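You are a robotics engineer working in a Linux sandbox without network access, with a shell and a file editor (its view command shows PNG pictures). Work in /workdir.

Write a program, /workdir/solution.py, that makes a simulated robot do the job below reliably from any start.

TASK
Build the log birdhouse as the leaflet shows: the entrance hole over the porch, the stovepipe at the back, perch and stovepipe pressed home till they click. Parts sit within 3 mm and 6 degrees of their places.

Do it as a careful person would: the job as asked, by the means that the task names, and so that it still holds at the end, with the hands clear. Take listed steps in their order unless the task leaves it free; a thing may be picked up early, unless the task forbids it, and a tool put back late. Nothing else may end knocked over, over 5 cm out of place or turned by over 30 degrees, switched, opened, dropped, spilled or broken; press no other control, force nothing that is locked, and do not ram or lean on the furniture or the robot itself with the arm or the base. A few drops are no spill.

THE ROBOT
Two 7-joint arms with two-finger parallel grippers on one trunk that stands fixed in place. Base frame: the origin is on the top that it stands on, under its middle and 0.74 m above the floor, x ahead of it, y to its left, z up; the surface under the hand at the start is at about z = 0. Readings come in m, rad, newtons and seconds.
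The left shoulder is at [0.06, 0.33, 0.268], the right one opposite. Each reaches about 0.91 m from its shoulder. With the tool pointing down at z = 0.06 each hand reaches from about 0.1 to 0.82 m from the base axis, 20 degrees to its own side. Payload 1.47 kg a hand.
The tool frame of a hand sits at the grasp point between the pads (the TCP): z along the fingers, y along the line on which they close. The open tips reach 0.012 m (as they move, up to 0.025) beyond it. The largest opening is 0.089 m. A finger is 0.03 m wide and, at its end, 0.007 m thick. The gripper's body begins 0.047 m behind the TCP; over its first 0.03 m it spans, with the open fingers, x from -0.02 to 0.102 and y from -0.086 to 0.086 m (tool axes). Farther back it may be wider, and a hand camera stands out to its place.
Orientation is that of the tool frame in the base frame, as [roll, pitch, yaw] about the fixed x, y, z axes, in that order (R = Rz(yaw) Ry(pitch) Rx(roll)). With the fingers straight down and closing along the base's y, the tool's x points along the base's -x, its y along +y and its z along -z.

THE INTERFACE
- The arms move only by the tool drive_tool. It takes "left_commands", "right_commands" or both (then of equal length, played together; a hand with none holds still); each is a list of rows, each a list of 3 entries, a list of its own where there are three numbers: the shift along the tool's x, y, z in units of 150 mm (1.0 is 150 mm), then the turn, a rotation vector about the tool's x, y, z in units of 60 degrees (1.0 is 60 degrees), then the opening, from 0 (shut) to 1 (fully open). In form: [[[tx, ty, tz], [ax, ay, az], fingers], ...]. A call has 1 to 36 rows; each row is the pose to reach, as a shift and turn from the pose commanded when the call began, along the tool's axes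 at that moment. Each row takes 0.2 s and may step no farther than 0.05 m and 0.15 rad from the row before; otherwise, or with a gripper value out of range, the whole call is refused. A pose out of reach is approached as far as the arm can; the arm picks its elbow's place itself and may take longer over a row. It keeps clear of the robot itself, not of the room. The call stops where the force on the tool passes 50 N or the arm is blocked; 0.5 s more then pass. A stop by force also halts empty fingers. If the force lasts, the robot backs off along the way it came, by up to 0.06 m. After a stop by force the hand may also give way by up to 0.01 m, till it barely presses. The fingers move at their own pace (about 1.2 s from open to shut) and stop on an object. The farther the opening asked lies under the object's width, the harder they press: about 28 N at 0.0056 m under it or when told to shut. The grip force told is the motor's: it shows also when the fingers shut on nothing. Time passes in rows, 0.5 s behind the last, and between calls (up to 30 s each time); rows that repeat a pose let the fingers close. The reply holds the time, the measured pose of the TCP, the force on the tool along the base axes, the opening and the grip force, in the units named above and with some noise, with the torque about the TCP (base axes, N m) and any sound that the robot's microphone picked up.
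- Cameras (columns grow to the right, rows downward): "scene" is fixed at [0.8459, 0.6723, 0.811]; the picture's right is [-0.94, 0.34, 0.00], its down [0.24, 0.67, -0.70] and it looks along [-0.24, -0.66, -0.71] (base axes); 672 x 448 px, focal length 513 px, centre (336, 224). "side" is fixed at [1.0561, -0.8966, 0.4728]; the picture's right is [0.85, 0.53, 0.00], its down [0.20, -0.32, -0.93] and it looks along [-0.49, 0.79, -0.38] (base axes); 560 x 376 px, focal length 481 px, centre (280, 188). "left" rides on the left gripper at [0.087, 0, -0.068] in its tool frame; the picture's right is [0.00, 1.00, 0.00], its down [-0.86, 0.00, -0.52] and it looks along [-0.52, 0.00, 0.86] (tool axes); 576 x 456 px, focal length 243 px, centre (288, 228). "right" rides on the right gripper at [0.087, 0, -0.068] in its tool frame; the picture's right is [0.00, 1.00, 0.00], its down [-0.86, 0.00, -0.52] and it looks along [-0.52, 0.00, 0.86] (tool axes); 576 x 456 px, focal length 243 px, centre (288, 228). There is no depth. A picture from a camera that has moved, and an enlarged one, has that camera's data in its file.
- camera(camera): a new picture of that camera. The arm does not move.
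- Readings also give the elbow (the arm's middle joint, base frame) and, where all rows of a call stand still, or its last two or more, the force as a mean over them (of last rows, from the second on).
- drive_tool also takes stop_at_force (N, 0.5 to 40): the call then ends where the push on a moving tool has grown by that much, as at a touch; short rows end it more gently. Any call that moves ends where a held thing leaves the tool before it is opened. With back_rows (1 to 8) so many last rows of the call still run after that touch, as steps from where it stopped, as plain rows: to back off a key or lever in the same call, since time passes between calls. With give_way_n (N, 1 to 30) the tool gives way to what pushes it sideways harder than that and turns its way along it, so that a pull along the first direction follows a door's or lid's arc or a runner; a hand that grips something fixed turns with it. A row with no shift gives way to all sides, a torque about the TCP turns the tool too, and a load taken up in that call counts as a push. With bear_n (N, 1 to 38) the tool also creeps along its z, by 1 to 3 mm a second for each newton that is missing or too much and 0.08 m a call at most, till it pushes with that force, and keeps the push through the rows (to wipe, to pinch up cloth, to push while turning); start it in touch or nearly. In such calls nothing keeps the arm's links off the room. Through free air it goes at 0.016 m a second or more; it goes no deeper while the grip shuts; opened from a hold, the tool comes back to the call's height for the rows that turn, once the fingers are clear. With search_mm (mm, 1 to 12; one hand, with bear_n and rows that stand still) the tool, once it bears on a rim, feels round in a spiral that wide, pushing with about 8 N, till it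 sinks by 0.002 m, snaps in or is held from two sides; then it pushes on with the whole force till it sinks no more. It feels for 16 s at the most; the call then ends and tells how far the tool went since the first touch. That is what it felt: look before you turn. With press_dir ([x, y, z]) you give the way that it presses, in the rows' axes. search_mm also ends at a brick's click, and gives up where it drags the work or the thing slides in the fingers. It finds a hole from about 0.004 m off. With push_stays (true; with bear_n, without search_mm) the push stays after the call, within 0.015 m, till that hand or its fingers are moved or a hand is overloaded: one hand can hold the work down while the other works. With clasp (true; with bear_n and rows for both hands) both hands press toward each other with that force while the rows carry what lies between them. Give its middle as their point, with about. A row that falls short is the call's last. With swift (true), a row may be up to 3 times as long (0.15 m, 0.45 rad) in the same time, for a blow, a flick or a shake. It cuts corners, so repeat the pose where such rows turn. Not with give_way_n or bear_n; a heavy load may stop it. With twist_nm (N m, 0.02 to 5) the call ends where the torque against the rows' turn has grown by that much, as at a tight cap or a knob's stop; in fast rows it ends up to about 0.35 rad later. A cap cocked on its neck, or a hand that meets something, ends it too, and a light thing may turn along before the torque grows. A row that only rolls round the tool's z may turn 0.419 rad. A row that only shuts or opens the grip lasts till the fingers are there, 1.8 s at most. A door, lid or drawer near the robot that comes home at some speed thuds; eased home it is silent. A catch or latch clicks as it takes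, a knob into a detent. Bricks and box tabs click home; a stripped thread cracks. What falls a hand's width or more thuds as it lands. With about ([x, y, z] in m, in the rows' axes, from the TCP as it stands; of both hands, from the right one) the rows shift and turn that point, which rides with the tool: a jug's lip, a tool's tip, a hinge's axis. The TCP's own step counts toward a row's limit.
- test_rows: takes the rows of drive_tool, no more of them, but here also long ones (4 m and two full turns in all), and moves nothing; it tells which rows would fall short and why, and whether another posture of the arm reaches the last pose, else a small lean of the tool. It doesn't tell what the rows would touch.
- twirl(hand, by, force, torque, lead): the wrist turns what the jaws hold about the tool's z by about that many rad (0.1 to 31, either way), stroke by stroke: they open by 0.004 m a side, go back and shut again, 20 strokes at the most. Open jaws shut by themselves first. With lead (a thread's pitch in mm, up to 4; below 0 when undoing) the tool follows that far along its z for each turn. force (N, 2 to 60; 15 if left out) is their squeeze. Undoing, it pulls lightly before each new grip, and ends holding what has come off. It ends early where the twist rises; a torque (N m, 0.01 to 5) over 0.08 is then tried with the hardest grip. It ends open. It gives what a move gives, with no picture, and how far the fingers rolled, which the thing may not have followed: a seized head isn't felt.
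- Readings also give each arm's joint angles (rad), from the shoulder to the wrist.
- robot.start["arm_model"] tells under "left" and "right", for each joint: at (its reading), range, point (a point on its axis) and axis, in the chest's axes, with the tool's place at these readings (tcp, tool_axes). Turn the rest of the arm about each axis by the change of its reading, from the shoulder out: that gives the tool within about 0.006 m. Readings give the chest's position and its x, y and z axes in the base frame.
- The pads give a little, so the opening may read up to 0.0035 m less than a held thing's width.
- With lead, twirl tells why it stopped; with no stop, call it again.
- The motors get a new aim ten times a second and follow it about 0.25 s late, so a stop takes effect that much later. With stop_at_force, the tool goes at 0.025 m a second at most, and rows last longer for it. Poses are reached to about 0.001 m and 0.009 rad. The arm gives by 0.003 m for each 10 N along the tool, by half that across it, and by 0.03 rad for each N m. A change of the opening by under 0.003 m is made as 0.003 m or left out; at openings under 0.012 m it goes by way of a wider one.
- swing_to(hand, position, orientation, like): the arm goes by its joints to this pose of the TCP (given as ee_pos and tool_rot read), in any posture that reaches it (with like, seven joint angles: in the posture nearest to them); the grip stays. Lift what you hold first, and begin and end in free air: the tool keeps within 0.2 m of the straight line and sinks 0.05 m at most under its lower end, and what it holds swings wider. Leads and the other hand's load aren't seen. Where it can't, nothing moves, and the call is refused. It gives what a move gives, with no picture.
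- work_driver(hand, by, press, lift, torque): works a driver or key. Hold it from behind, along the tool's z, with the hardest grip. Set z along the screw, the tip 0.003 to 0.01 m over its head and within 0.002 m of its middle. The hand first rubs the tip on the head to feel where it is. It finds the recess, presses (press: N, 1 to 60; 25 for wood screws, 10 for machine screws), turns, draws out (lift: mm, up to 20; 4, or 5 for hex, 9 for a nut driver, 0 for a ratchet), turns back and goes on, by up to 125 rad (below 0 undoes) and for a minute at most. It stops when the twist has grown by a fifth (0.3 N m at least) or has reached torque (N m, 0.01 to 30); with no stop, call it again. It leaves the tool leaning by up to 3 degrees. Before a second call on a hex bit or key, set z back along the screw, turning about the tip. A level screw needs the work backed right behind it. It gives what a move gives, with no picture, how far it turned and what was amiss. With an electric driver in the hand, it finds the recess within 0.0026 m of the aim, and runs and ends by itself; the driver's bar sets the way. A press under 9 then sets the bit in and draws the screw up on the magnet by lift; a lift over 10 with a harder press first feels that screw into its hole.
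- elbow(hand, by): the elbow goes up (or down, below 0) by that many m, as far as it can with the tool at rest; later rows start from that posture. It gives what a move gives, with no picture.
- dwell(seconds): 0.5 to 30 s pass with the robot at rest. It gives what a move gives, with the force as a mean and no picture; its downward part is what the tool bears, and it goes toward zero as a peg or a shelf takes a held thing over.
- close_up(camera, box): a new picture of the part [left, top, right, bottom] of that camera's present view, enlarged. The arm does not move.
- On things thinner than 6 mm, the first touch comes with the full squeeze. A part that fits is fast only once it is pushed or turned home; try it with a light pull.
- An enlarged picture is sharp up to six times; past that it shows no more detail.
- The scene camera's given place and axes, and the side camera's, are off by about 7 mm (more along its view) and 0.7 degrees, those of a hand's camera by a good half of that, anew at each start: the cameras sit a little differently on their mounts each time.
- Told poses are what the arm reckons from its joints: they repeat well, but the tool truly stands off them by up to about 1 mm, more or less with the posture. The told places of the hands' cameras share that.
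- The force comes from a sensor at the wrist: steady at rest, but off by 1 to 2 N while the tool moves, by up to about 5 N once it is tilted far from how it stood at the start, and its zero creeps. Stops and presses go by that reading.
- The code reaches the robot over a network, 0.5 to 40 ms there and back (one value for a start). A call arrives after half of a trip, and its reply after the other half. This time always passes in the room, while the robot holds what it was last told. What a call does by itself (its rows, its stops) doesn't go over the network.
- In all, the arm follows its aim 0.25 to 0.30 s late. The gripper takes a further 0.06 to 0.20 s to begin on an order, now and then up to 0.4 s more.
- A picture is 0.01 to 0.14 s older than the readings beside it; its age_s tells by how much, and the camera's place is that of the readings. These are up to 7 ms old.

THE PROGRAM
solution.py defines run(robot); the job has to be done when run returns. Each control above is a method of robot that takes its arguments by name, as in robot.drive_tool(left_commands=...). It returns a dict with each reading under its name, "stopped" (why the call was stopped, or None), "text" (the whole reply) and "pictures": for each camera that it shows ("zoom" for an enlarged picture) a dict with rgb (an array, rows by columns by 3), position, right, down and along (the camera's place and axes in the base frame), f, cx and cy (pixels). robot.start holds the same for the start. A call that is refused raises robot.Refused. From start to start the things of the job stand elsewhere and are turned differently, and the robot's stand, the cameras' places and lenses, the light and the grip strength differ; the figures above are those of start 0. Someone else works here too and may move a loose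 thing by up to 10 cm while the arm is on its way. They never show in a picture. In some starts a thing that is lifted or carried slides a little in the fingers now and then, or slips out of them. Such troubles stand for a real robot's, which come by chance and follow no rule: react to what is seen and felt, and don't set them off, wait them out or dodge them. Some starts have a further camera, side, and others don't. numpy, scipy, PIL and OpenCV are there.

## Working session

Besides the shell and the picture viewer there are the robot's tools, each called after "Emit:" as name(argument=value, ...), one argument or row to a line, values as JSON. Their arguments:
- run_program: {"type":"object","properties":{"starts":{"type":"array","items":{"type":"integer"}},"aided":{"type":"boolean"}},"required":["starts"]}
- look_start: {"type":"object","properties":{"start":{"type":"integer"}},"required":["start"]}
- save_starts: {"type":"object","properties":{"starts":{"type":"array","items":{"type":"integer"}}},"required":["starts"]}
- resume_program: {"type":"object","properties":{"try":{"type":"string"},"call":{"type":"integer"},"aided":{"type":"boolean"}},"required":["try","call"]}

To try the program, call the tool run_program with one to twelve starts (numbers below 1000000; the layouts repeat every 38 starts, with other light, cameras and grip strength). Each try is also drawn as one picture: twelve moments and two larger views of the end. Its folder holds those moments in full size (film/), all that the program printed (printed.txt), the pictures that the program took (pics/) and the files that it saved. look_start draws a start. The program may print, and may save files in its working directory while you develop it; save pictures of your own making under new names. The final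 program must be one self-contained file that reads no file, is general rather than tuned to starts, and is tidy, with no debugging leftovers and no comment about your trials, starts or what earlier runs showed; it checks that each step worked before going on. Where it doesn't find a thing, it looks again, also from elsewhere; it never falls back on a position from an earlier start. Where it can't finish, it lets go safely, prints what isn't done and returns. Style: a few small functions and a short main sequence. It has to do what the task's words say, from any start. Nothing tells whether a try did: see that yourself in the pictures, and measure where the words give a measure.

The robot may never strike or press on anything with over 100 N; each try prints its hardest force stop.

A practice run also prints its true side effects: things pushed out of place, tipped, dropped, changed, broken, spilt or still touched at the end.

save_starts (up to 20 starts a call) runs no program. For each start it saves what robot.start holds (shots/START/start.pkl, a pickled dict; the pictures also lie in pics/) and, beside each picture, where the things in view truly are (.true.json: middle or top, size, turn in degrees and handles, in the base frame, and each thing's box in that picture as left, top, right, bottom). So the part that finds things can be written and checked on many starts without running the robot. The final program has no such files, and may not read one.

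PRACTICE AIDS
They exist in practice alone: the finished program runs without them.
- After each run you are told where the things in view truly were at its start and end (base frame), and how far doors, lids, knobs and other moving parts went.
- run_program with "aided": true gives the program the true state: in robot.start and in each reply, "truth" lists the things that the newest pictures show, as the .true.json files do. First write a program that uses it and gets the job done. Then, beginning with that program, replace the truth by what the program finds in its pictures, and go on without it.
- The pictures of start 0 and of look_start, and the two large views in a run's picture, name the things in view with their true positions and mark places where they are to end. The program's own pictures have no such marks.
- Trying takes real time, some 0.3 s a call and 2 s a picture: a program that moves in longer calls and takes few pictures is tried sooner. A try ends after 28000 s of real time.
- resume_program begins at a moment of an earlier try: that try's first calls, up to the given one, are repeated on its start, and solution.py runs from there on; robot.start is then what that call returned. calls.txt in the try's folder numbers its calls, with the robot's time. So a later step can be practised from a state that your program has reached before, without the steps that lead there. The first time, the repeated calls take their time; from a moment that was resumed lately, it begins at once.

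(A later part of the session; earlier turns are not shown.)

```bash
cd /workdir && sed -n 1,560p solution.py
```

```text
"""Builds the log birdhouse with two arms, guided by the cameras on their hands.

Lengths are in mm and angles in degrees (joint angles in rad); poses are 4 x 4 matrices.
"""
import functools
import itertools
import re
from collections import Counter

import cv2
import numpy as np
from numpy.linalg import inv, norm
from scipy.ndimage import maximum_filter1d
from scipy.optimize import linprog
from scipy.spatial import ConvexHull
from scipy.spatial.transform import Rotation


class Trouble(Exception):
    """A step did not go as it should have."""


# ---------------------------------------------------------------- poses

def frame(position=(0, 0, 0), rotation=np.eye(3)):
    pose = np.eye(4)
    pose[:3, :3], pose[:3, 3] = rotation, position
    return pose


def shift(x=0, y=0, z=0):
    return frame((x, y, z))


def twist(six):
    """The pose made of three shifts and a rotation vector."""
    return frame(six[:3], Rotation.from_rotvec(six[3:], degrees=True).as_matrix())


def untwist(pose):
    return np.r_[pose[:3, 3], Rotation.from_matrix(pose[:3, :3]).as_rotvec(degrees=True)]


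def turn(axis, angle):
    return twist(np.eye(6)[3 + 'xyz'.index(axis)] * angle)


def carry(pose, points):
    """The points in the outer frame; the pose may be a stack of poses."""
    return points @ np.swapaxes(pose[..., :3, :3], -1, -2) + pose[..., None, :3, 3]


def heading(pose):
    return np.degrees(np.arctan2(pose[1, 0], pose[0, 0]))


def apart(first, second):
    """Distance and angle between two poses."""
    step = untwist(inv(first) @ second)
    return norm(step[:3]), norm(step[3:])


def between(stops, count):
    """The poses on straight lines through the stops, in so many steps from each to the next."""
    return np.array([start @ twist(untwist(inv(start) @ end) * k / count)
                     for start, end in zip(stops, stops[1:]) for k in range(count)] + [stops[-1]])


def ramp(value, low, high):
    return np.clip((value - low) / (high - low), 0, 1)


def both(*sizes):
    return (0,) + tuple(size * sign for size in sizes for sign in (1, -1))


DOWN = turn('x', 180)


# ---------------------------------------------------------------- shapes
# A shape is a list of convex solids, each given by its corners and its colour.

CIRCLE = np.linspace(0, 2 * np.pi, 36, endpoint=False)


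def lathe(*profile):
    """A solid round the x axis, from pairs of x and radius."""
    return np.array([(x, r * np.cos(a), r * np.sin(a)) for x, r in profile for a in CIRCLE])


def post(x, y, *profile):
    """A solid round an upright axis, from pairs of z and radius."""
    return lathe(*profile)[:, [1, 2, 0]] + (x, y, 0)


def box(xs, ys, zs):
    return np.array(list(itertools.product(xs, ys, zs)), float)


def bar(xs, section):
    """A solid along x, from the y and z of its section's corners."""
    return np.array([(x, y, z) for x in xs for y, z in section], float)


def billet(xs, low, high):
    """A length of round log, sawn flat at two heights."""
    z = np.clip(11 * np.sin(CIRCLE), low, high)
    return bar(xs, np.c_[np.sign(np.cos(CIRCLE)) * np.sqrt(121 - z * z), z])


def notched(colour, low, mouths):
    floor = max(low, -5.25)
    return ([(billet((-70, 70), floor, 5.25), colour)]
            + [(billet(xs, low, 10.5), colour) for xs in ((-70, -59.7), (-36.3, 36.3), (59.7, 70))]
            + [(post(x, 0, (z, 3.7)), 'hole') for x in (-PIN, PIN) for z in mouths])


def fingertip(gap):
    """How far the fingertips reach beyond the TCP."""
    return np.sqrt(55 ** 2 - (gap / 2 - 9) ** 2) - 30.1


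def pads(gap):
    tip = fingertip(gap)
    arc = [(11 + 4 * np.sin(a), tip - 4 + 4 * np.cos(a)) for a in CIRCLE[:10:3]] + [(15, tip - 39)]
    return [(np.array([(s * x, side * y, z) for x, z in arc for s in (-1, 1) for y in (gap / 2, gap / 2 + 6.5)]),
             'black') for side in (-1, 1)]


def hand(gap):
    tip, y = fingertip(gap), gap / 2
    knuckle = (52 + 0.41 * gap, -36 - 0.35 * gap)
    finger = [bar((-11, 11), [(y + 2, tip - 10), (y + 13, tip - 10), (y + 32, tip - 58), (y + 2, tip - 58)]),
              bar((-15, 15), [(y + 1, tip - 39), (y + 17, tip - 39), (27, -60), (12, -60)]),
              bar((-8, 8), [(y + 20, tip - 50), knuckle, (50, -85), (y + 20, -60)])]
    body = [np.r_[box((-20, 28), (-50, 50), [-47]), box((-38, 38), (-48, 48), [-150])],
            box((-45, 45), (-45, 45), (-290, -150)), box((-57, -30), (-20, 20), (-122, -84)),
            np.r_[box((76, 106), (-12, 12), (-96, -64)), box([38], (-6, 6), (-126, -112))]]
    return pads(gap) + [(solid, 'black') for solid in finger + [f * (1, -1, 1) for f in finger] + body]


PIN, PORCH, PEG, RIDGE = 48, 100, -55, 89
BACK = 40
SHAPES = {
    'base': [(post(PORCH, 0, (0, 4.1)), 'hole')]
            + [(post(x, y, (0, 2.7), (78, 2.7), (81, 1.8)), 'bark') for x in (-PIN, PIN) for y in (-PIN, PIN)],
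    'leaflet': [(bar((0, -1.5), [(-210, 0), (210, 0), (-210, 297), (210, 297)]) @ turn('y', 28)[:3, :3], 'paper')],
    'sill': notched('pale', 0, (5.25, -0.01)),
    'log': notched('bark', -10.5, (5.25,)),
    'gable': [(billet((-70, 70), -10.5, 9.8), 'bark'),
              (bar((-5.05, 5.05), [(-70, 9.6), (0, 67.2), (70, 9.6)])[:, [1, 0, 2]], 'plank'),
              (box((-0.05, 0.05), (-3.5, 3.5), (67.1, 67.2)), 'tip')],
    'roof': [(bar((-78, 78), [(s * 83.2, 3.4), (s * 79.8, -0.7), (0, 69.6), (0, 76.5)]), 'green') for s in (-1, 1)]
            + [(bar((-81.8, 81.8), [(s * y, z) for s in (-1, 1) for y, z in ((8, 68.5), (8, 86), (5, RIDGE))]), 'bark'),
               (post(PEG, 0, (RIDGE, 3.2), (RIDGE + 8, 2.6)), 'tip')],
    'perch': [(lathe((-9.7, 3), (-7.3, 4), (0, 4)), 'bark'), (lathe((0, 7.9), (6, 7.1)), 'bark'),
              (lathe((0, 7.1), (62, 7.1)), 'bark'), (lathe((61.5, 7.5), (65, 11), (69.3, 11), (70.8, 8.7)), 'bark')],
    'stovepipe': [(lathe((0, 8), (9, 8)), 'steel'), (lathe((9, 7.5), (27.6, 7.5)), 'steel'),
                  (lathe((27.6, 11.6), (28.7, 11.6), (36.2, 0.4)), 'steel')],
}
BOARD, FRONT = -11, 239.5
JIG = ([box((-99.5, FRONT), (-450, 450), [BOARD]), box((-83, 133), (-88, 88), [0]), post(170.5, 189, (0, 11))]
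       + [post(x, y, (81, 5)) for x in (-PIN, PIN) for y in (-PIN, PIN)])
# The other ways in which a part may lie, reckoned from how it stands.
ROLLED = {'log': [turn('x', angle) for angle in (30, 60, 90, -60, -30)], 'sill': [shift(z=10.5) @ turn('x', 180)],
          'gable': [turn('z', yaw) @ turn('x', angle) for yaw in (0, 180) for angle in (20, 40, 60, 80, 95)]}


def skin(solids, spacing):
    """Points spread over the surfaces of convex solids."""
    points = []
    for corners in solids:
        for a, b, c in corners[ConvexHull(corners).simplices]:
            a, b, c = min((a, b, c), (b, c, a), (c, a, b), key=lambda ends: norm(ends[1] - ends[2]))
            u, v = np.meshgrid(*(np.linspace(0, 1, int(norm(side) / spacing) + 2) for side in (b - a, c - b)))
            points.append(a + u.reshape(-1, 1) * (b - a + v.reshape(-1, 1) * (c - b)))
    points = np.concatenate(points)
    return points[np.unique(np.rint(points / (0.8 * spacing)), axis=0, return_index=True)[1]].astype(np.float32)


@functools.cache
def part_skin(kind, spacing):
    return skin([corners for corners, colour in SHAPES[kind] if colour != 'hole'], spacing)


@functools.cache
def hand_skin(shut, opening):
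    """The room that a hand needs to open and to draw back."""
    swept = [np.r_[a, b, b - (0, 0, BACK)] for (a, _), (b, _) in zip(hand(shut), hand(opening))]
    tips = [np.r_[a, b] for (a, _), (b, _) in zip(pads(shut), pads(opening))]
    return np.concatenate(tips + [skin(swept[:4] + swept[5:6], 4), skin(swept[4:5] + swept[6:], 9)]).astype(np.float32)


class Part:
    def __init__(self, kind, pose):
        self.kind, self.pose, self.shape = kind, pose, SHAPES[kind]
        self.placed = False

    @property
    def overturned(self):
        return self.kind in ('sill', 'gable') and self.pose[2, 2] < 0.5


# ---------------------------------------------------------------- maps of heights

CORNER, CELLS = np.array([60, -760]), (860, 1520)


def cells_of(points):
    return tuple(np.clip(points[..., k] - (CORNER[k] - 0.5), 0, CELLS[k] - 1).astype(np.int32) for k in (0, 1))


def widen(grid, radius):
    return cv2.dilate(grid, cv2.getStructuringElement(cv2.MORPH_ELLIPSE * (radius < 10), (2 * radius + 1,) * 2))


def relief(parts):
    """A map, in cells of 1 mm, of how high the parts reach."""
    grid = np.zeros(CELLS, np.float32)
    for points in (carry(part.pose, part_skin(part.kind, 1.5)) for part in parts):
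        np.maximum.at(grid, cells_of(points), points[:, 2].astype(np.float32))
    return grid


def ground(base):
    grid = np.zeros(CELLS, np.float32)
    for corners in (carry(base.pose, corners) for corners in JIG):
        rim = cv2.convexHull(np.rint(corners[:, :2] - CORNER)[:, ::-1].astype(np.int32))
        cv2.fillConvexPoly(grid, rim, corners[:, 2].mean())
    return grid


def buried(kind, pose, heap):
    """Whether a part in this pose would cut through the things on a map."""
    core = carry(pose, part_skin(kind, 2.5) * (1, 0.1, 1))
    return (heap[cells_of(core)] > core[:, 2] + 5).mean() > 0.03


# ---------------------------------------------------------------- fitting shapes to pictures

LENS = np.array([[0, -0.8557, -0.5174, 86.6], [1, 0, 0, 0], [0, -0.5174, 0.8557, -66.4], [0, 0, 0, 1]])


class View:
    """A picture from a hand's camera, with the pose that the tool had."""

    def __init__(self, picture, arm):
        axes = Rotation.from_matrix(np.transpose([picture[k] for k in ('right', 'down', 'along')]))
        self.told = frame(np.multiply(picture['position'], 1000), axes.as_matrix()) @ inv(LENS)
        self.arm, self.gap = arm, arm.gap
        self.rgb = picture['rgb'].astype(np.float32)
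        self.size = np.array(self.rgb.shape[1::-1])
        self.focus, self.centre = picture['f'], np.array([picture['cx'], picture['cy']]) - 0.5
        self.cover([])

    @property
    def tool(self):
        return shift(*self.arm.offset) @ self.told

    @property
    def camera(self):
        return self.tool @ self.arm.lens

    def project(self, points, camera=None):
        seen = carry(inv(self.camera if camera is None else camera), points)
        return seen[..., :2] / np.maximum(seen[..., 2:], 5) * self.focus + self.centre

    def cover(self, parts):
        """Notes for each pixel how near the fingers or one of the given parts stand in front of it."""
        self.nearest = np.full(self.size[::-1], 1e4, np.float32)
        solids = [carry(part.pose, corners) for part in parts for corners, _ in part.shape]
        solids = [(norm(s.mean(0) - self.camera[:3, 3]), s) for s in solids]
        solids += [(0, carry(self.tool, corners)) for corners, _ in hand(self.gap)[:9]]
        for distance, corners in sorted(solids, key=lambda s: -s[0]):
            rim = cv2.convexHull(self.project(corners).clip(-3e4, 3e4).astype(np.int32))
            cv2.fillConvexPoly(self.nearest, rim, distance)
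        self.nearest = cv2.erode(self.nearest, np.ones((5, 5)))

    def shows(self, points, slack=12):
        return pixels(self.nearest, self.project(points)) > norm(points - self.camera[:3, 3], axis=-1) - slack


def pixels(image, places):
    """The image's values at these places, and zero outside it."""
    places = places.astype(np.float32)
    values = cv2.remap(image, np.atleast_2d(places[..., 0]), np.atleast_2d(places[..., 1]), cv2.INTER_LINEAR)
    return values.reshape(places.shape[:-1] + image.shape[2:])


def facing(rim, eye):
    """How squarely a hole in a shape's upper or lower side faces the eye."""
    return np.copysign(1, rim[0, 2]) * (eye[2] - rim[0, 2]) / norm(eye - rim[0])


def outline(view, shape, pose, step=4):
    """For each solid: its colour, points on its visible outline, their pixels and the outward normals there."""
    eye = carry(inv(pose), view.camera[None, :3, 3])[0]
    rims, found = [], []
    for corners, colour in shape:
        if colour == 'hole' and facing(corners, eye) < 0.6:
            continue
        places = view.project(carry(pose, corners))
        order = cv2.convexHull(places.astype(np.float32), returnPoints=False).ravel()
        order = np.r_[order, order[0]]
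        sides = np.diff(places[order], axis=0)
        lengths = norm(sides, axis=1) + 1e-9
        normals = sides[:, ::-1] * (1, -1) / lengths[:, None]
        rims.append((colour, corners[order], lengths, normals, (places[order[1:]] * normals).sum(1)))
    for index, (colour, corners, lengths, normals, _) in enumerate(rims):
        ends = np.r_[0, np.cumsum(lengths)]
        stations = np.linspace(0, ends[-1], int(np.clip(ends[-1] / step, 12, 250)), endpoint=False) + 1e-3
        points = np.transpose([np.interp(stations, ends, corners[:, k]) for k in range(3)])
        places = view.project(carry(pose, points))
        outward = normals[np.minimum(np.searchsorted(ends, stations), len(normals)) - 1]
        keep = ((places > 5) & (places < view.size - 6)).all(1)
        if colour != 'black':
            keep &= view.shows(carry(pose, points))
        for other, (its_colour, _, _, its_normals, bounds) in enumerate(rims):
            if other > index or (other < index and its_colour == colour):
                margin = 0.7 if other > index else -0.1
                keep &= ((places + outward * margin) @ its_normals.T - bounds).max(1) > (0 if other > index else 0.1)
        if keep.any():
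            found.append((colour, points[keep], places[keep], outward[keep]))
    return found


# How a colour stands out from what lies behind it, as weights on the logarithms of red, green and blue.
CONTRAST = {'bark': (1, -1, 0), 'hole': (0, -0.3, 0), 'black': (0, -0.3, 0), 'pale': (0.5, 0.15, -0.5)}


def edges(view, colour, places, normals, reach):
    """How far along each normal the likeliest edge lies, and how strong it is."""
    steps = np.arange(-reach - 1.25, reach + 1.3, 0.5)
    rgb = pixels(view.rgb, places[:, None] + normals[:, None] * steps[:, None])
    drop = np.log(rgb[:, :-3] + 20) - np.log(rgb[:, 3:] + 20)
    strength = norm(rgb[:, :-3] - rgb[:, 3:], axis=2)
    likely = norm(drop, axis=2)
    if colour in CONTRAST:
        likely = np.minimum(likely, 0.25 * likely + 4 * np.maximum(drop @ CONTRAST[colour], 0))
    offsets = (steps[3:] + steps[:-3]) / 2
    peaks = (strength[:, 1:-1] >= strength[:, :-2]) & (strength[:, 1:-1] >= strength[:, 2:])
    merit = likely[:, 1:-1] * peaks * np.exp(-0.5 * (offsets[1:-1] / reach) ** 2)
    rows, best = np.arange(len(places)), merit.argmax(1) + 1
    before, peak, after = (strength[rows, best + k] for k in (-1, 0, 1))
    fine = np.clip((after - before) / (4 * np.maximum(2 * peak - before - after, 1e-3)), -0.25, 0.25)
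    return offsets[best] + fine, likely[rows, best] * peaks[rows, best - 1]


def matches(view, shape, pose, reach):
    """Outline points, the edge pixels found for them, their normals and weights; None if nothing is in view."""
    found = []
    for colour, points, places, normals in outline(view, shape, pose):
        offset, strength = edges(view, colour, places, normals, reach)
        found.append((points, places + normals * offset[:, None], normals, ramp(strength, 0.06, 0.25)))
    return [np.concatenate(column) for column in zip(*found)] or None


def settle(scene, spread, reaches):
    """Finds the parameters, near zero by their spread, for which the outlines lie on the pictures' edges.

    scene(parameters) lists the outlines as (view, camera pose, shape, pose).
    """
    spread = np.array(spread, float)
    values = np.zeros(len(spread))
    for reach in reaches:
        found = [matches(view, shape, view.camera @ inv(camera) @ pose, reach)
                 for view, camera, shape, pose in scene(values)]
        if not any(found):
            break
        weights = np.concatenate([match[3] for match in found if match])

        def misses(trial):
            return np.concatenate([((view.project(carry(pose, match[0]), camera) - match[1]) * match[2]).sum(1)
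                                   for (view, camera, _, pose), match in zip(scene(trial), found) if match])

        miss = misses(values)
        slopes = np.transpose([misses(values + step) - miss for step in np.eye(len(values)) * 0.01]) / 0.01
        change = np.zeros(len(values))
        for scale in (1, 0.5, 0.3, 0.2):
            trust = weights / (1 + ((miss + slopes @ change) / (scale * reach)) ** 2) / reach ** 2
            change = -np.linalg.solve(slopes.T * trust @ slopes + np.diag(spread ** -2),
                                      slopes.T * trust @ miss + values / spread ** 2)
        values = values + change
    return values


def align(shape, pose, views, spread, reaches=(6, 4, 3, 2, 1.5), axes=np.eye(4)):
    """The pose near the given one that the views show; the spread is along and about these axes of the shape."""
    def moved(six):
        return pose @ axes @ twist(six) @ inv(axes)

    return moved(settle(lambda six: [(v, v.camera, shape, moved(six)) for v in views], spread, reaches))


def marks(shape, pose, views, colours=None):
    """For points on the shape's visible outline (of these colours), how surely each lies on an edge."""
    found = [np.zeros(0)]
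    for view in views:
        for colour, _, places, normals in outline(view, shape, pose):
            if colours is None or colour in colours:
                offset, strength = edges(view, colour, places, normals, 2)
                found.append(ramp(strength, 0.05, 0.15) * (np.abs(offset) < 1.1))
    return np.concatenate(found)


def support(shape, pose, views):
    """The share of the shape's visible outline that lies on edges."""
    found = marks(shape, pose, views)
    return found.sum() / max(len(found), 40)


def dark_holes(shape, pose, views):
    """How many times the views show a dark spot where the shape has a hole."""
    count = 0
    for view, rim in itertools.product(views, [rim for rim, colour in shape if colour == 'hole']):
        middle, eye = rim.mean(0), carry(inv(pose), view.camera[None, :3, 3])[0]
        if view.shows(carry(pose, middle[None]))[0] and facing(rim, eye) > 0.3:
            inner, outer = (pixels(view.rgb, view.project(carry(pose, middle + k * (rim - middle))))[:, 0] + 20
                            for k in (0.5, 1.6))
            count += ramp(np.percentile(outer, 30) / np.percentile(inner, 80), 1.15, 1.8)
    return count


def evidence(shape, pose, views):
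    """How much speaks for this pose rather than against it; small features count double."""
    found = np.r_[marks(shape, pose, views), marks(shape, pose, views, ['hole', 'tip'])]
    return (found - 0.5).sum() + 15 * dark_holes(shape, pose, views)


# ---------------------------------------------------------------- searching pictures for parts

def hues(rgb):
    """Redness, yellowness and brightness."""
    red, green, blue = np.moveaxis(np.log(rgb + 12), -1, 0)
    return np.stack([red - green, green - blue, green], -1)


def level(xs, ys, z):
    return np.stack(np.broadcast_arrays(xs[:, None], ys[None], float(z)), -1)


def board_colour(views):
    """The commonest hues in the middle of the table."""
    middle = level(np.arange(380, 700, 5), np.arange(-400, 400, 5), 10)
    return np.median(np.concatenate([hues(pixels(v.rgb, v.project(middle)))[v.shows(middle)] for v in views]), 0)


@functools.lru_cache(24)
def tints(view):
    """How well each pixel fits each material, judged against the colour of the board."""
    red, yellow, light = np.moveaxis(hues(view.rgb) - view.arm.board_colour.astype(np.float32), -1, 0)
    bark, green = ramp(red, 0.06, 0.18), ramp(-red, 0.14, 0.24)
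    return {'bark': bark, 'green': green, 'dark': ramp(-light, 0.5, 1.0),
            'plank': ramp(yellow - red, 0.03, 0.14) * (1 - green),
            'pale': ramp(light + yellow, -0.1, 0.5) * (1 - bark) * (1 - green),
            'spot': ramp(cv2.morphologyEx(light, cv2.MORPH_BLACKHAT, np.ones((11, 11))), 0.2, 0.6),
            'steel': ramp(-yellow - 0.25 * light, 0.1, 0.22) * ramp(red, 0.08, 0.02) * (1 - green)}


# Patches on and beside each part, mirrored in y: material, height over the table, weight, range of x, range of y.
PATCHES = {
    'base': [('bark', z, 0.15, (x - 3, x + 3), (45, 51)) for x in (-PIN, PIN) for z in (25, 45)]
            + [('dark', 20, 0.6, (97, 103), (0, 3)), ('bark', 20, -1, (70, 120), (8, 70)),
               ('bark', 20, -1, (-35, 35), (0, 70)), ('green', 20, -1, (-70, 120), (0, 70))],
    'leaflet': [('green', 0, -0.5, (-12, -2), (0, 208)), ('green', 0, 0.5, (2, 12), (0, 208)),
                ('green', 0, -0.3, (-40, -2), (185, 208)), ('green', 0, 0.3, (-40, 0), (214, 240))],
    'roof': [('bark', 94, 0.6, (-80, 80), (0, 6)), ('green', 50, 0.4, (-74, 74), (28, 50)),
             ('bark', 94, -0.5, (-100, 100), (18, 30)), ('bark', 94, -0.15, (90, 100), (0, 6)),
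             ('bark', 94, -0.15, (-100, -90), (0, 6))],
    'gable': [('plank', 40, 0.4, (-54, 54), (0, 4)), ('plank', 70, 0.4, (-18, 18), (0, 4)),
              ('bark', 18, 0.4, (-68, 68), (6, 11)), ('plank', 70, -0.3, (30, 70), (0, 4)),
              ('plank', 70, -0.3, (-70, -30), (0, 4)), ('bark', 18, -0.25, (75, 83), (0, 8)),
              ('bark', 18, -0.25, (-83, -75), (0, 8))],
    'fallen gable': [('bark', 20, 0.5, (-8, 8), (0, 68)), ('plank', 20, 0.5, (14, 28), (16, 44)),
                     ('plank', 18, 0.3, (44, 56), (0, 10)), ('plank', 18, -0.4, (46, 66), (38, 66)),
                     ('bark', 20, -0.3, (14, 28), (16, 44)), ('bark', 20, -0.3, (-19, -14), (0, 68))],
    'log': [('spot', 20, 0.25, (x - 2, x + 2), (0, 2)) for x in (-PIN, PIN)]
           + [('bark', 17, 1, (-68, 68), (0, 8)), ('bark', 17, -0.5, (-68, 68), (14, 19)),
              ('bark', 17, -0.3, (75, 83), (0, 8)), ('bark', 17, -0.3, (-83, -75), (0, 8))],
    'sill': [('spot', 14, 0.25, (x - 2, x + 2), (0, 2)) for x in (-PIN, PIN)]
            + [('pale', 14, 1.4, (-68, 68), (0, 8)), ('pale', 10, -0.8, (-68, 68), (13, 17)),
               ('pale', 12, -0.3, (73, 80), (0, 8)), ('pale', 12, -0.3, (-80, -73), (0, 8))],
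    'perch': [('bark', 18, 0.8, (-4, 68), (0, 5)), ('bark', 19, 0.2, (63, 70), (6, 10)),
              ('bark', 18, -0.6, (-10, 55), (10, 14)), ('bark', 18, -0.15, (74, 80), (0, 8)),
              ('bark', 18, -0.15, (-20, -13), (0, 6))],
    'stovepipe': [('steel', 17, 1.2, (1, 31), (0, 6)), ('steel', 17, -0.6, (-10, 42), (14, 22)),
                  ('steel', 17, -0.4, (-14, -5), (0, 10)), ('steel', 17, -0.4, (40, 49), (0, 10))],
}
RESTING = {'base': 20, 'leaflet': 0, 'roof': 9, 'gable': 19.5, 'fallen gable': 20, 'log': 18, 'sill': 9, 'perch': 16,
           'stovepipe': 16}
YAWS = {'base': range(0, 360, 4), 'leaflet': range(-40, 41, 2), 'roof': range(0, 180, 5), 'gable': range(0, 180, 5),
        'fallen gable': range(0, 360, 5), 'log': range(0, 180, 5), 'sill': range(0, 180, 5),
        'perch': range(0, 360, 10), 'stovepipe': range(0, 360, 15)}
TABLE = ((280, 750), (-570, 545))


def tint_maps(kind, views, xs, ys, lift):
    """Plans of the table, merged from the views, for each material and height in the part's patches."""
    maps = {}
    for z in {patch[1] for patch in PATCHES[kind]}:
        cells = level(xs, ys, z + lift)
        looks = [(v, v.project(cells), v.shows(cells, -1e3) * norm(cells - v.camera[:3, 3], axis=-1) ** -4)
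                 for v in views]
        for tint in {patch[0] for patch in PATCHES[kind] if patch[1] == z}:
            total = sum(pixels(tints(v)[tint], places) * weight for v, places, weight in looks)
            maps[tint, z] = np.float32(total / (sum(weight for _, _, weight in looks) + 1e-12))
    return maps


def likenesses(kind, maps, yaw, half):
    """For each cell of the plans, how well the part's patches fit there when it is turned so."""
    stencils = {key: np.zeros((2 * half + 1, 2 * half + 1), np.float32) for key in maps}
    for tint, z, weight, along, across in PATCHES[kind]:
        patch = level(np.arange(*along) + 0.5, np.arange(*across) + 0.5, 0).reshape(-1, 3)
        cells = np.rint(carry(turn('z', yaw), np.r_[patch, patch * (1, -1, 1)]) / 2).astype(int) + half
        np.add.at(stencils[tint, z], (cells[:, 0], cells[:, 1]), weight / len(cells))
    return sum(cv2.filter2D(maps[key], -1, stencils[key], borderType=cv2.BORDER_CONSTANT) for key in maps)


def spots(kind, views, area, lift=0):
    """The poses on the table or so high over it, likeliest first, at which the views show the part's colours."""
    reach = max(abs(v) for patch in PATCHES[kind] for v in patch[3] + patch[4]) + 40
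    xs, ys = (np.arange(low - reach, high + reach, 2.0) for low, high in area)
    maps, half = tint_maps(kind, views, xs, ys, lift), reach // 2
    best, best_yaw = np.full((len(xs), len(ys)), -9.0), np.zeros((len(xs), len(ys)))
    for yaw in YAWS[kind]:
        score = likenesses(kind, maps, yaw, half)
        best_yaw[score > best] = yaw
        best = np.maximum(best, score)
    peaks = (best == cv2.dilate(best, np.ones((11, 11)))) & (best > 0.15)
    rows, columns = np.nonzero(peaks[half:-half, half:-half])
    found = sorted(zip(rows + half, columns + half), key=lambda cell: -best[cell])
    return [(best[i, j], shift(xs[i], ys[j], RESTING[kind] + lift) @ turn('z', best_yaw[i, j])) for i, j in found]


# How far each part may be from its first guess, along and about its own axes, and the ways that it may lie.
SPREAD = {'base': (6, 6, 4, 0.7, 0.7, 3), 'leaflet': (4, 4, 0.1, 0.1, 0.1, 3), 'roof': (6, 6, 5, 3, 3, 5),
          'gable': (5, 5, 4, 2, 2, 5), 'log': (5, 5, 5, 15, 3, 5), 'sill': (5, 5, 4, 10, 3, 5),
          'perch': (5, 5, 4, 0.01, 3, 8), 'stovepipe': (5, 5, 4, 0.01, 5, 15)}
LIES = {'base': [shift(z=z) for z in range(-21, 22, 7)],
        'log': [turn('x', roll) for roll in (0, 45, 90, -45)], 'roof': [np.eye(4), turn('z', 180)],
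        'gable': [shift(y=y) for y in (-5, 0, 5)], 'perch': [turn('y', -2.7)],
        'stovepipe': [shift(16) @ turn('z', yaw) @ turn('y', -7.4) @ shift(-16) for yaw in (0, 180)],
        'fallen gable': [shift(y=y) @ turn('z', 90) @ turn('x', roll) for roll in (95, 65) for y in (0, 12, -12)]}
NUDGES = [shift(), shift(7), shift(-7), turn('z', 7), turn('z', -7), shift(y=5), shift(y=-5)]


def fit(look, guess, views):
    """The part's pose near the guess that agrees best with the views."""
    kind = look.split()[-1]
    poses = [align(SHAPES[kind], guess @ lie, views, SPREAD[kind]) for lie in LIES.get(look, [np.eye(4)])]
    return max(poses, key=lambda pose: evidence(SHAPES[kind], pose, views))


def footprint(part):
    return cv2.convexHull(np.float32(carry(part.pose, np.concatenate([corners for corners, _ in part.shape]))[:, :2]))


def overlaps(part, others):
    own = footprint(part)
```

```bash
cd /workdir && sed -n 560,960p solution.py
```

```text
    own = footprint(part)
    return any(cv2.intersectConvexConvex(own, its)[0] > 0.35 * min(cv2.contourArea(own), cv2.contourArea(its))
               for its in map(footprint, others))


def best_views(views, point, count=4):
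    """The nearest views that show the point."""
    showing = [view for view in views if view.shows(point[None], 30)[0]]
    return sorted(showing, key=lambda view: norm(view.camera[:3, 3] - point))[:count]


def overlooks(view, point):
    return view.camera[2, 3] - point[2] > 0.68 * norm(view.camera[:3, 3] - point)


def search(kinds, views, known, area=TABLE):
    """Parts of the listed kinds that lie flat and clear of the known ones, as far as the views show them."""
    for view in views:
        view.cover(known)
    trials, found, kinds = [], [], list(kinds)
    for look, kind in [(look, look.split()[-1]) for look in PATCHES if look.split()[-1] in kinds]:
        fresh = ((likeness, guess) for likeness, guess in spots(look, views, area)
                 if any(overlooks(view, guess[:3, 3]) for view in best_views(views, guess[:3, 3]))
                 and not overlaps(Part(kind, guess @ LIES.get(look, [np.eye(4)])[0]), known))
        for rank, (likeness, guess) in enumerate(itertools.islice(fresh, kinds.count(kind) + 14)):
            near = best_views(views, guess[:3, 3])
            for nudge in NUDGES if rank < kinds.count(kind) + 2 else NUDGES[:1]:
                pose = fit(look, guess @ nudge, near)
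                trials.append((likeness, support(SHAPES[kind], pose, near), Part(kind, pose)))
                if trials[-1][1] > 0.7:
                    break
    for _, agreement, part in sorted(trials, key=lambda trial: -trial[0] - trial[1]):
        if part.kind in kinds and agreement > 0.55 and not overlaps(part, known + found):
            found.append(part)
            kinds.remove(part.kind)
    return found


def tumbles(look):
    """The ways in which a part may slope and roll when it rests on others."""
    slopes = both(12, 25, 38, 52) if look == 'log' else both(12, 25)
    rolls = [shift(z=5) @ turn('x', angle) @ shift(z=-5) for angle in range(0, 360, 60)]
    return [turn('x' if look == 'fallen gable' else 'y', slope) @ lie
            for slope in slopes for lie in (rolls if look == 'sill' else LIES[look])]


def rummage(kind, views, known, floor, middle):
    """A part of this kind near the middle, if the views show one; it may lie on the known ones or lean on them."""
    for view in views:
        view.cover(known)
    area, shape = [(value - 140, value + 140) for value in middle[:2]], SHAPES[kind]
    heap, spread = relief(known), np.multiply(SPREAD[kind], (1, 1, 1.5, 2, 2, 1))
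    tops, bottom, trials = np.maximum(floor, heap), -widen(-floor, 9), []

    def attempt(guesses):
        for guess in guesses:
            near = best_views(views, guess[:3, 3])
            pose = align(shape, guess, near, spread, (8, 6, 4, 3, 2, 1.5))
            points = carry(pose, part_skin(kind, 2.5))
            over, sunk = (points[:, 2] - tops[cells_of(points)]).min(), (bottom[cells_of(points)] - points[:, 2]).max()
            if over < 6 and sunk < 4 and not buried(kind, pose, heap):
                agreement = support(shape, pose, near) + 0.02 * dark_holes(shape, pose, near)
                trials.append((evidence(shape, pose, near), agreement, pose))
        return max(trials, key=lambda trial: trial[0], default=(0, 0, None))[1:]

    starts = [(likeness, guess, look) for look in PATCHES if look.split()[-1] == kind
              for lift in range(0, 100, 12) for likeness, guess in spots(look, views, area, lift)[:3]]
    agreement, pose = 0, None
    for rank, (_, guess, look) in enumerate(sorted(starts, key=lambda start: -start[0])[:14]):
        if agreement < 0.8 or rank < 3:
            agreement, pose = attempt(guess @ tumble for tumble in tumbles(look))
    if agreement > 0.45:
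        agreement, pose = attempt([pose @ shift(x) for x in both(6, 12, 20, 30)])
    return Part(kind, pose) if agreement > 0.6 else None


# ---------------------------------------------------------------- the arms

class Arm:
    def __init__(self, robot, name):
        self.robot, self.name, self.side = robot, name, 1 if name == 'left' else -1
        model, chest = robot.start['arm_model'][name], np.multiply(robot.start['chest position'], 1000)
        self.rest, self.axes = np.array(model['at']), np.array(model['axis'])
        self.axes /= norm(self.axes, axis=1)[:, None]
        self.pivots = np.multiply(model['point'], 1000) + chest
        self.rest_tool = frame(np.multiply(model['tcp'], 1000) + chest, np.transpose(model['tool_axes']))
        self.limits = np.transpose(model['range'])
        self.lens, self.offset, self.board_colour = LENS, np.zeros(3), None
        self.leaflet_top = np.array([(140, -275, 262), (140, 275, 262)])
        self.parking = shift(380, self.side * 440, 270) @ turn('z', self.side * 90) @ DOWN
        self.clicked, self.skew = False, np.zeros(3)
        self.read(robot.start)
        self.aim, self.opening = self.tool, self.gap

    def shift_by(self, offset):
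        """Corrects where the arm reckons that it is."""
        self.offset, self.aim, self.tool = self.offset + offset, shift(*offset) @ self.aim, shift(*offset) @ self.tool

    def read(self, reply):
        def reading(key):
            return np.array(reply[f'{self.name}_{key}'])
        rotation = Rotation.from_euler('xyz', reading('tool_rot')).as_matrix()
        self.tool = frame(reading('ee_pos') * 1000 + self.offset + self.skew, rotation)
        self.joints, self.gap, self.force = reading('joint angles'), reading('finger_gap') * 1000, reading('force')
        self.reply, self.clicked = reply, self.clicked or 'snap' in str(reply.get('heard'))
        for force in re.findall(r'leant on something, up to (\d+) N', reply['text']):
            print(f'The {self.name} arm touched something with {force} N and will keep farther from the leaflet.')
            self.leaflet_top = self.leaflet_top + (0, 0, int(force) / 10)

    def chain(self, joints):
        """For rows of joint angles: the tool's pose, and the place and direction of each joint's axis."""
        pose, pivots, axes = np.tile(np.eye(4), (len(joints), 1, 1)), [], []
        for angles, pivot, axis in zip((joints - self.rest).T, self.pivots, self.axes):
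            pivots.append(carry(pose, pivot[None])[:, 0])
            axes.append(pose[:, :3, :3] @ axis)
            step = np.tile(np.eye(4), (len(joints), 1, 1))
            step[:, :3, :3] = Rotation.from_rotvec(angles[:, None] * axis).as_matrix()
            step[:, :3, 3] = pivot - step[:, :3, :3] @ pivot
            pose = pose @ step
        return pose @ self.rest_tool, np.stack(pivots, 1), np.stack(axes, 1)

    def solve(self, poses, joints):
        """Joint angles for the poses, found from these on with the upper arm's roll kept, and whether they serve."""
        for _ in range(14):
            tool, pivots, axes = self.chain(joints)
            error = np.c_[(poses[:, :3, 3] - tool[:, :3, 3]) / 300,
                          Rotation.from_matrix(poses[:, :3, :3] @ tool[:, :3, :3].transpose(0, 2, 1)).as_rotvec()]
            rates = np.concatenate([np.cross(axes, tool[:, None, :3, 3] - pivots) / 300, axes], 2)
            rates[:, 2] = 0
            step = np.linalg.solve(rates @ rates.transpose(0, 2, 1) + 0.002 * np.eye(7), rates @ error[..., None])
            joints = joints + step[..., 0].clip(-0.5, 0.5)
        return joints, norm(error, axis=1) < 0.01

    def postures(self, poses):
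        """Elbow-up joint angles for each pose, and how strained they are (infinitely, where it is out of reach).

        To the arm's own side, the upper arm rolls so that the shoulder's housing stays turned away from the leaflet.
        """
        wrist = carry(poses, np.array([[0, 0, -247]]))[:, 0] - self.pivots[1]
        inward = -self.side * np.arctan2(wrist[:, 1], wrist[:, 0])
        joints = np.tile([0, 0.2, 0, 1.7, 0, 1.25, 0], (len(poses), 1))
        joints[:, 2] = np.clip(inward - 0.5, -0.9, 0)
        joints[:, 0] = inward - joints[:, 2]
        left_over = poses[:, :3, :3].transpose(0, 2, 1) @ self.chain(joints)[0][:, :3, :3]
        joints[:, 6] = -np.arctan2(left_over[:, 1, 0] - left_over[:, 0, 1], left_over[:, 0, 0] + left_over[:, 1, 1])
        joints[:, 6] *= np.sign(self.axes[6] @ self.rest_tool[:3, 2])
        joints, fine = self.solve(poses, joints)
        joints[:, 6] = (joints[:, 6] + np.pi) % (2 * np.pi) - np.pi
        _, pivots, axes = self.chain(joints)
        room, height = self.room(axes), pivots[:, 4, 2]
        fine &= ((joints > self.limits[0] + 0.15) & (joints < self.limits[1] - 0.15)).all(1) & (room > 0.97)
        fine &= (joints[:, 3] > 0.65) & (joints[:, 5] > 0.3) & (np.abs(joints[:, 4]) < 2.2)
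        fine &= (self.side * poses[:, 1, 3] > -170) & (height > 150)
        strain = (ramp(joints[:, 1], 0.7, 1.2) + ramp(joints[:, 5], 0.7, 0.3) + 0.1 * np.abs(joints[:, 6])
                  + ramp(height, 200, 150) + np.interp(joints[:, 3], (0.65, 0.8, 0.9, 1), (10, 3, 0.7, 0))
                  + np.interp(room, (0.97, 1.05, 1.12, 1.3), (24, 10, 1, 0)))
        return joints, np.where(fine, strain, np.inf)

    def room(self, axes):
        """How far the leaflet's top edge is from the upper arm, in units of the arm's own half thickness."""
        edge = np.linspace(*self.leaflet_top, 40) - self.pivots[1]
        upward = axes[:, 2] * np.sign(axes[:, 2, 2:])
        beside, along, below = (axis @ edge.T for axis in (axes[:, 1], upward, np.cross(axes[:, 1], upward)))
        return np.cbrt(np.abs(beside / np.interp(along, (100, 230), (135, 60))) ** 3
                       + (np.hypot(below, along.clip(None, 0)) / np.interp(along, (60, 85), (68, 76))) ** 3).min(1)

    def drive(self, poses, opening=None, **options):
        """Plays the poses as rows. Returns whether the robot stopped before their end."""
        self.opening = self.opening if opening is None else opening
        fingers = float(np.clip((self.opening - 0.5) / 88.5, 0, 1))
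        for first in range(0, len(poses), 20):
            steps = [untwist(inv(self.aim) @ pose) for pose in poses[first:first + 20]]
            rows = [[(step[:3] / 150).tolist(), (step[3:] / 60).tolist(), fingers] for step in steps]
            self.read(self.robot.drive_tool(**{self.name + '_commands': rows}, **options))
            self.aim = poses[first:first + 20][-1]
            if self.reply['stopped'] or 'out of reach' in self.reply['text']:
                self.aim = self.tool
                return True
        return False

    def rows(self, goal, step=45):
        """Poses on the straight line to the goal."""
        distance, angle = apart(self.aim, goal)
        return list(between([self.aim, goal], int(max(distance / step, angle / 7.5)) + 1)[1:])

    def move(self, poses, opening=None, rest=0):
        """Goes through free air, then rests for some rows."""
        if self.drive(poses + poses[-1:] * rest, opening):
            raise Trouble(f'the {self.name} arm was stopped ({self.reply["stopped"] or "out of reach"})')

    def slide(self, goal, opening=None, rest=0):
        self.move(self.rows(goal), opening, rest)

    def feel(self, goal, force=5, step=15):
        """Goes toward the goal till it touches something. Returns how far short of the goal that was."""
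        stopped = self.drive(self.rows(goal, step), stop_at_force=force)
        if 'left the tool' in str(self.reply['stopped']):
            raise Trouble('the part slipped out of the fingers')
        return stopped * norm(goal[:3, 3] - self.tool[:3, 3])

    def press(self, force):
        """Bears down on what the hand touches, giving way sideways so that the push stays straight."""
        self.drive([self.aim] * 5, bear_n=force, press_dir=(-self.aim[2, :3]).tolist(), give_way_n=1)
        self.aim = self.tool

    def jiggle(self, middle, radius, force):
        """Bears down while circling round a pose."""
        circle = [shift(radius * np.cos(angle), radius * np.sin(angle)) @ middle for angle in CIRCLE[::3]]
        self.drive(circle + [middle] * 2, bear_n=force, press_dir=(-self.aim[2, :3]).tolist())
        self.aim = shift(z=self.tool[2, 3] - self.aim[2, 3]) @ self.aim

    def grip(self, opening):
        self.drive([self.aim], opening)

    def route(self, goal, points, skyline, stride):
        """Poses by which to swing to the goal, lifted so that the points clear the skyline, and their joint angles.

        A swing may also go straight from stop to stop, so that way has to be clear too and not to stretch the elbow.
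        """
        end = self.postures(goal[None])[0][0]
        fewest = int(max(norm(goal[:2, 3] - self.aim[:2, 3]) / 330, np.abs(end - self.joints)[:6].max() / 1.5)) + 1
        joints = np.linspace(self.joints, end, 16 * fewest + 1)
        poses, steps = self.chain(joints)[0], np.arange(len(joints))
        poses[0], poses[-1] = self.aim, goal
        stops = poses[::stride]
        swept = carry(np.stack([poses, between(stops, stride)]), points)
        lacking = (skyline[cells_of(swept)] - swept[..., 2]).max((0, 2))
        needed = np.interp(steps, steps[::stride], stops[:, 2, 3]) + lacking
        stops[:, 2, 3] = np.maximum(stops[:, 2, 3], maximum_filter1d(needed, 2 * stride + 1)[::stride])
        joints, reached = self.solve(between(stops, stride), joints)
        least = np.clip(np.interp(steps, steps[::stride], joints[::stride, 3]) - 0.1, 0.5, 1)
        return (stops, joints[::stride]) if reached[1:].all() and (joints[1:, 3] > least[1:]).all() else None

    def swing(self, goal, like):
        """Goes to the goal by the joints, into a posture like the given one. Returns whether there was a way."""
        try:
            self.read(self.robot.swing_to(hand=self.name, like=like.tolist(),
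                                          position=((goal[:3, 3] - self.offset - self.skew) / 1000).tolist(),
                                          orientation=Rotation.from_matrix(goal[:3, :3]).as_euler('xyz').tolist()))
        except self.robot.Refused:
            return False
        self.aim = self.tool if self.reply['stopped'] else goal
        if self.reply['stopped']:
            raise Trouble(f'the {self.name} arm was stopped ({self.reply["stopped"]})')
        return True

    def cross(self, goal, points, skyline):
        """Swings over the skyline to the goal or to right above it, in shorter swings where long ones won't do."""
        for stride in (16, 8, 4, 2):
            route = self.route(goal, points, skyline, stride)
            if route:
                stops, joints = route
                if stops[0, 2, 3] > self.aim[2, 3] + 1:
                    self.slide(stops[0])
                if all(self.swing(stop, like) for stop, like in zip(stops[1:], joints[1:])):
                    return
        raise Trouble(f'the {self.name} arm cannot reach that far')

    def picture(self):
        view = View(self.robot.camera(camera=self.name)['pictures'][self.name], self)
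        self.skew = self.skew + view.tool[:3, 3] - self.tool[:3, 3]
        self.aim = self.tool = view.tool
        return view

    def close_up(self, view, points):
        """An enlarged picture of the part of the view that holds the points."""
        places = view.project(points)
        half = view.size * np.clip(((np.ptp(places, axis=0) + 30) / view.size).max(), 0.25, 1) / 2
        middle = np.clip((places.min(0) + places.max(0)) / 2, half, view.size - half)
        corners = np.r_[middle - half, middle + half].astype(int).tolist()
        return View(self.robot.close_up(camera=self.name, box=corners)['pictures']['zoom'], self)


def viewpoint(target, distance, azimuth, elevation):
    """The tool's pose that puts its camera at this distance and bearing from the target."""
    sight = shift(*target) @ turn('z', azimuth) @ turn('y', 90 - elevation) @ DOWN
    return sight @ shift(z=-distance) @ turn('y', 22) @ shift(*-LENS[:3, 3])


# ---------------------------------------------------------------- planning grasps

class Clutter:
    """What stands in a hand's way, and the poses in which grasps have been tried."""

    def __init__(self, floor, parts, tried):
        things, self.tried = relief(parts), tried
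        self.margins = [(widen(np.maximum(floor + over, things + beside * (things > 0)), beside), cost)
                        for beside, over, cost in ((1, -1.3, np.inf), (1, 0.3, 3), (3, 0.3, 2), (6, 1.8, 0.6))]

    def cost(self, arm, tools, width, opening):
        """How awkward each of these poses is for the arm and its hand."""
        cost = arm.postures(tools)[1] if len(tools) else np.zeros(0)
        reached = np.isfinite(cost)
        points = carry(tools[reached].astype(np.float32), hand_skin(width, opening))
        cells = cells_of(points)
        for grid, penalty in self.margins:
            cost[reached] += np.where((grid[cells] > points[..., 2]).any(1), penalty, 0)
        for pose in self.tried:
            cost += 3 * ((norm(tools[:, :3, 3] - pose[:3, 3], axis=1) < 15) & (tools[:, :3, 2] @ pose[:3, 2] > 0.99))
        free = np.isfinite(cost)
        if free.any():
            drawn_back = np.r_[shift(z=110) @ tools[free], tools[free] @ shift(z=-BACK)]
            cost[free] += 0.2 * arm.postures(drawn_back)[1].reshape(2, -1).sum(0)
        return cost


@functools.cache
def hand_planes(gap):
    return [np.float32(ConvexHull(corners).equations - (0, 0, 0, 4 * (k > 7)))
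            for k, (corners, _) in enumerate(hand(gap))]


def within_hand(points, gap, margin=0):
    """Whether any of these points, in the tool's frame, lies within the margin of a hand."""
    return any(((planes[:, :3] @ points.T + planes[:, 3:]).max(0) < margin).any() for planes in hand_planes(gap))


class Grip:
    """A way to hold a part across this width. Its axes have x along the line gripped and z toward the hand.

    The choices are the places along that line, the fingers' reaches below it, the hand's pitches along it and
    its leans across it, each with the best first. The pads have to touch the part over the shortest length.
    To release the perch or the stovepipe, the fingers open wider than its knob or cap.
    """

    def __init__(self, kind, width, axes, choices, shortest=5):
        self.kind, self.width, self.axes, self.choices, self.shortest = kind, width, axes, choices, shortest
        self.release = max(width + 6, 28 * (kind in PLUGS))

    def length(self, grasp):
        """The length over which the pads would touch the part; below zero if they can't."""
        tip = fingertip(self.width)
        points = carry(inv(grasp).astype(np.float32), part_skin(self.kind, 1 if self.kind == 'stovepipe' else 2.5))
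        points = points[points[:, 2] < tip + 0.5]
        if within_hand(points, self.width + 2):
            return -1
        between = points[(np.abs(points[:, 0]) < 15) & (points[:, 2] > tip - 39)]
        touching = [between[side * between[:, 1] > self.width / 2 - 0.8, 0] for side in (-1, 1)]
        return min(np.ptp(line) if len(line) else -1 for line in touching)

    def grasps(self):
        """The costs of the tool's poses in the part's frame that hold it, and these poses, cheapest first."""
        (places, reaches, pitches, _), found = self.choices, []
        for place, reach, pitch, lean, flip in itertools.product(*self.choices, (0, 180)):
            grasp = (self.axes @ shift(place) @ turn('x', lean) @ shift(z=4 - reach) @ turn('y', pitch)
                     @ shift(-11 * np.sign(pitch)) @ turn('z', flip) @ DOWN @ shift(z=4 - fingertip(self.width)))
            length = self.length(grasp)
            cost = (abs(place - places[0]) / 25 + abs(pitch - pitches[0]) / 25 + 0.5 * reaches.index(reach)
                    + abs(lean) / (1.5 if self.kind == 'sill' else 12) + 3 * ramp(length, 16, 5)
                    + 1.5 * (self.kind == 'stovepipe' and flip > 0))
            if length >= self.shortest:
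                found.append((cost, grasp))
        found.sort(key=lambda choice: choice[0])
        return np.array([cost for cost, _ in found]), np.array([grasp for _, grasp in found])


PLUGS = ('perch', 'stovepipe')
ACROSS = turn('z', 90)
SLANTS = (45, 35, 55, 25, 0, 15, -15, -30)
GRIPS = [
    Grip('log', 22, shift(), (both(10, 20, 32, 55), (8, 5.5, 3), both(15, 30), both(8, 15, 21))),
    Grip('sill', 22, shift(), (both(10, 20, 35, 55), (-0.7, -2), both(12, 25, 40), both(5, 10, 15))),
    Grip('sill', 22, DOWN, ((-35, 35, -20, 20, -55, 55, 0), (6, 4), both(20, 40), both(5, 10, 15))),
    Grip('gable', 10, shift(z=48), (both(12, 25, 35), (12, 4, 22), both(15, 30, 45), both())),
    Grip('gable', 77.8, shift(z=28.4) @ turn('x', -90), (both(), (3, 1.5), both(15, 30), both()), 0),
    Grip('roof', 16, shift(z=80), (both(15, 30), (5,), both(15, 30), both())),
    Grip('perch', 14, shift(), ((30, 38, 22, 46, 14, 54, 6), (6.5, 4), SLANTS, both(10))),
    Grip('perch', 80.5, shift(30.55) @ ACROSS, (both(6), (5, 3), both(20), both()), 0),
    Grip('stovepipe', 16, shift(), ((9, 12, 6, 15, 3, 0, -4, -8), (6, 4.5), SLANTS, both(10))),
    Grip('stovepipe', 36.2, shift(18.1) @ ACROSS, (both(6), (5, 3), both(20), both()), 0),
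]


def roll(pose):
    return (np.degrees(np.arctan2(pose[2, 1], pose[2, 2])) + 90) % 180 - 90


def unrolled(pose):
    return pose @ turn('x', -np.degrees(np.arctan2(pose[2, 1], pose[2, 2])))


class Move:
    """Which arm takes a part with which grip, grasp and opening, and to which pose.

    A move that puts the part in has its seat; one that passes it on has the other hand's move to follow.
    """

    def __init__(self, cost, arm, part, grip, grasp, opening, goal=None):
        self.cost, self.arm, self.part, self.grip, self.grasp = cost, arm, part, grip, grasp
        self.opening, self.origin, self.goal, self.seat, self.sequel = opening, part.pose, goal, None, None


def pickups(arm, part, clutter, batch=60):
    """Batches of the grasps that are free where the part lies: least own cost, costs, grip, grasps and opening."""
    upright = turn('x', -roll(part.pose) * (part.kind == 'log'))
    for grip in GRIPS:
        if grip.kind == part.kind and (part.pose @ upright @ grip.axes)[2, 2] > 0.5:
            costs, choices = grip.grasps
            for first, play in itertools.product(range(0, len(costs), batch), (10, 5)):
                own, some = costs[first:first + batch], upright @ choices[first:first + batch]
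```

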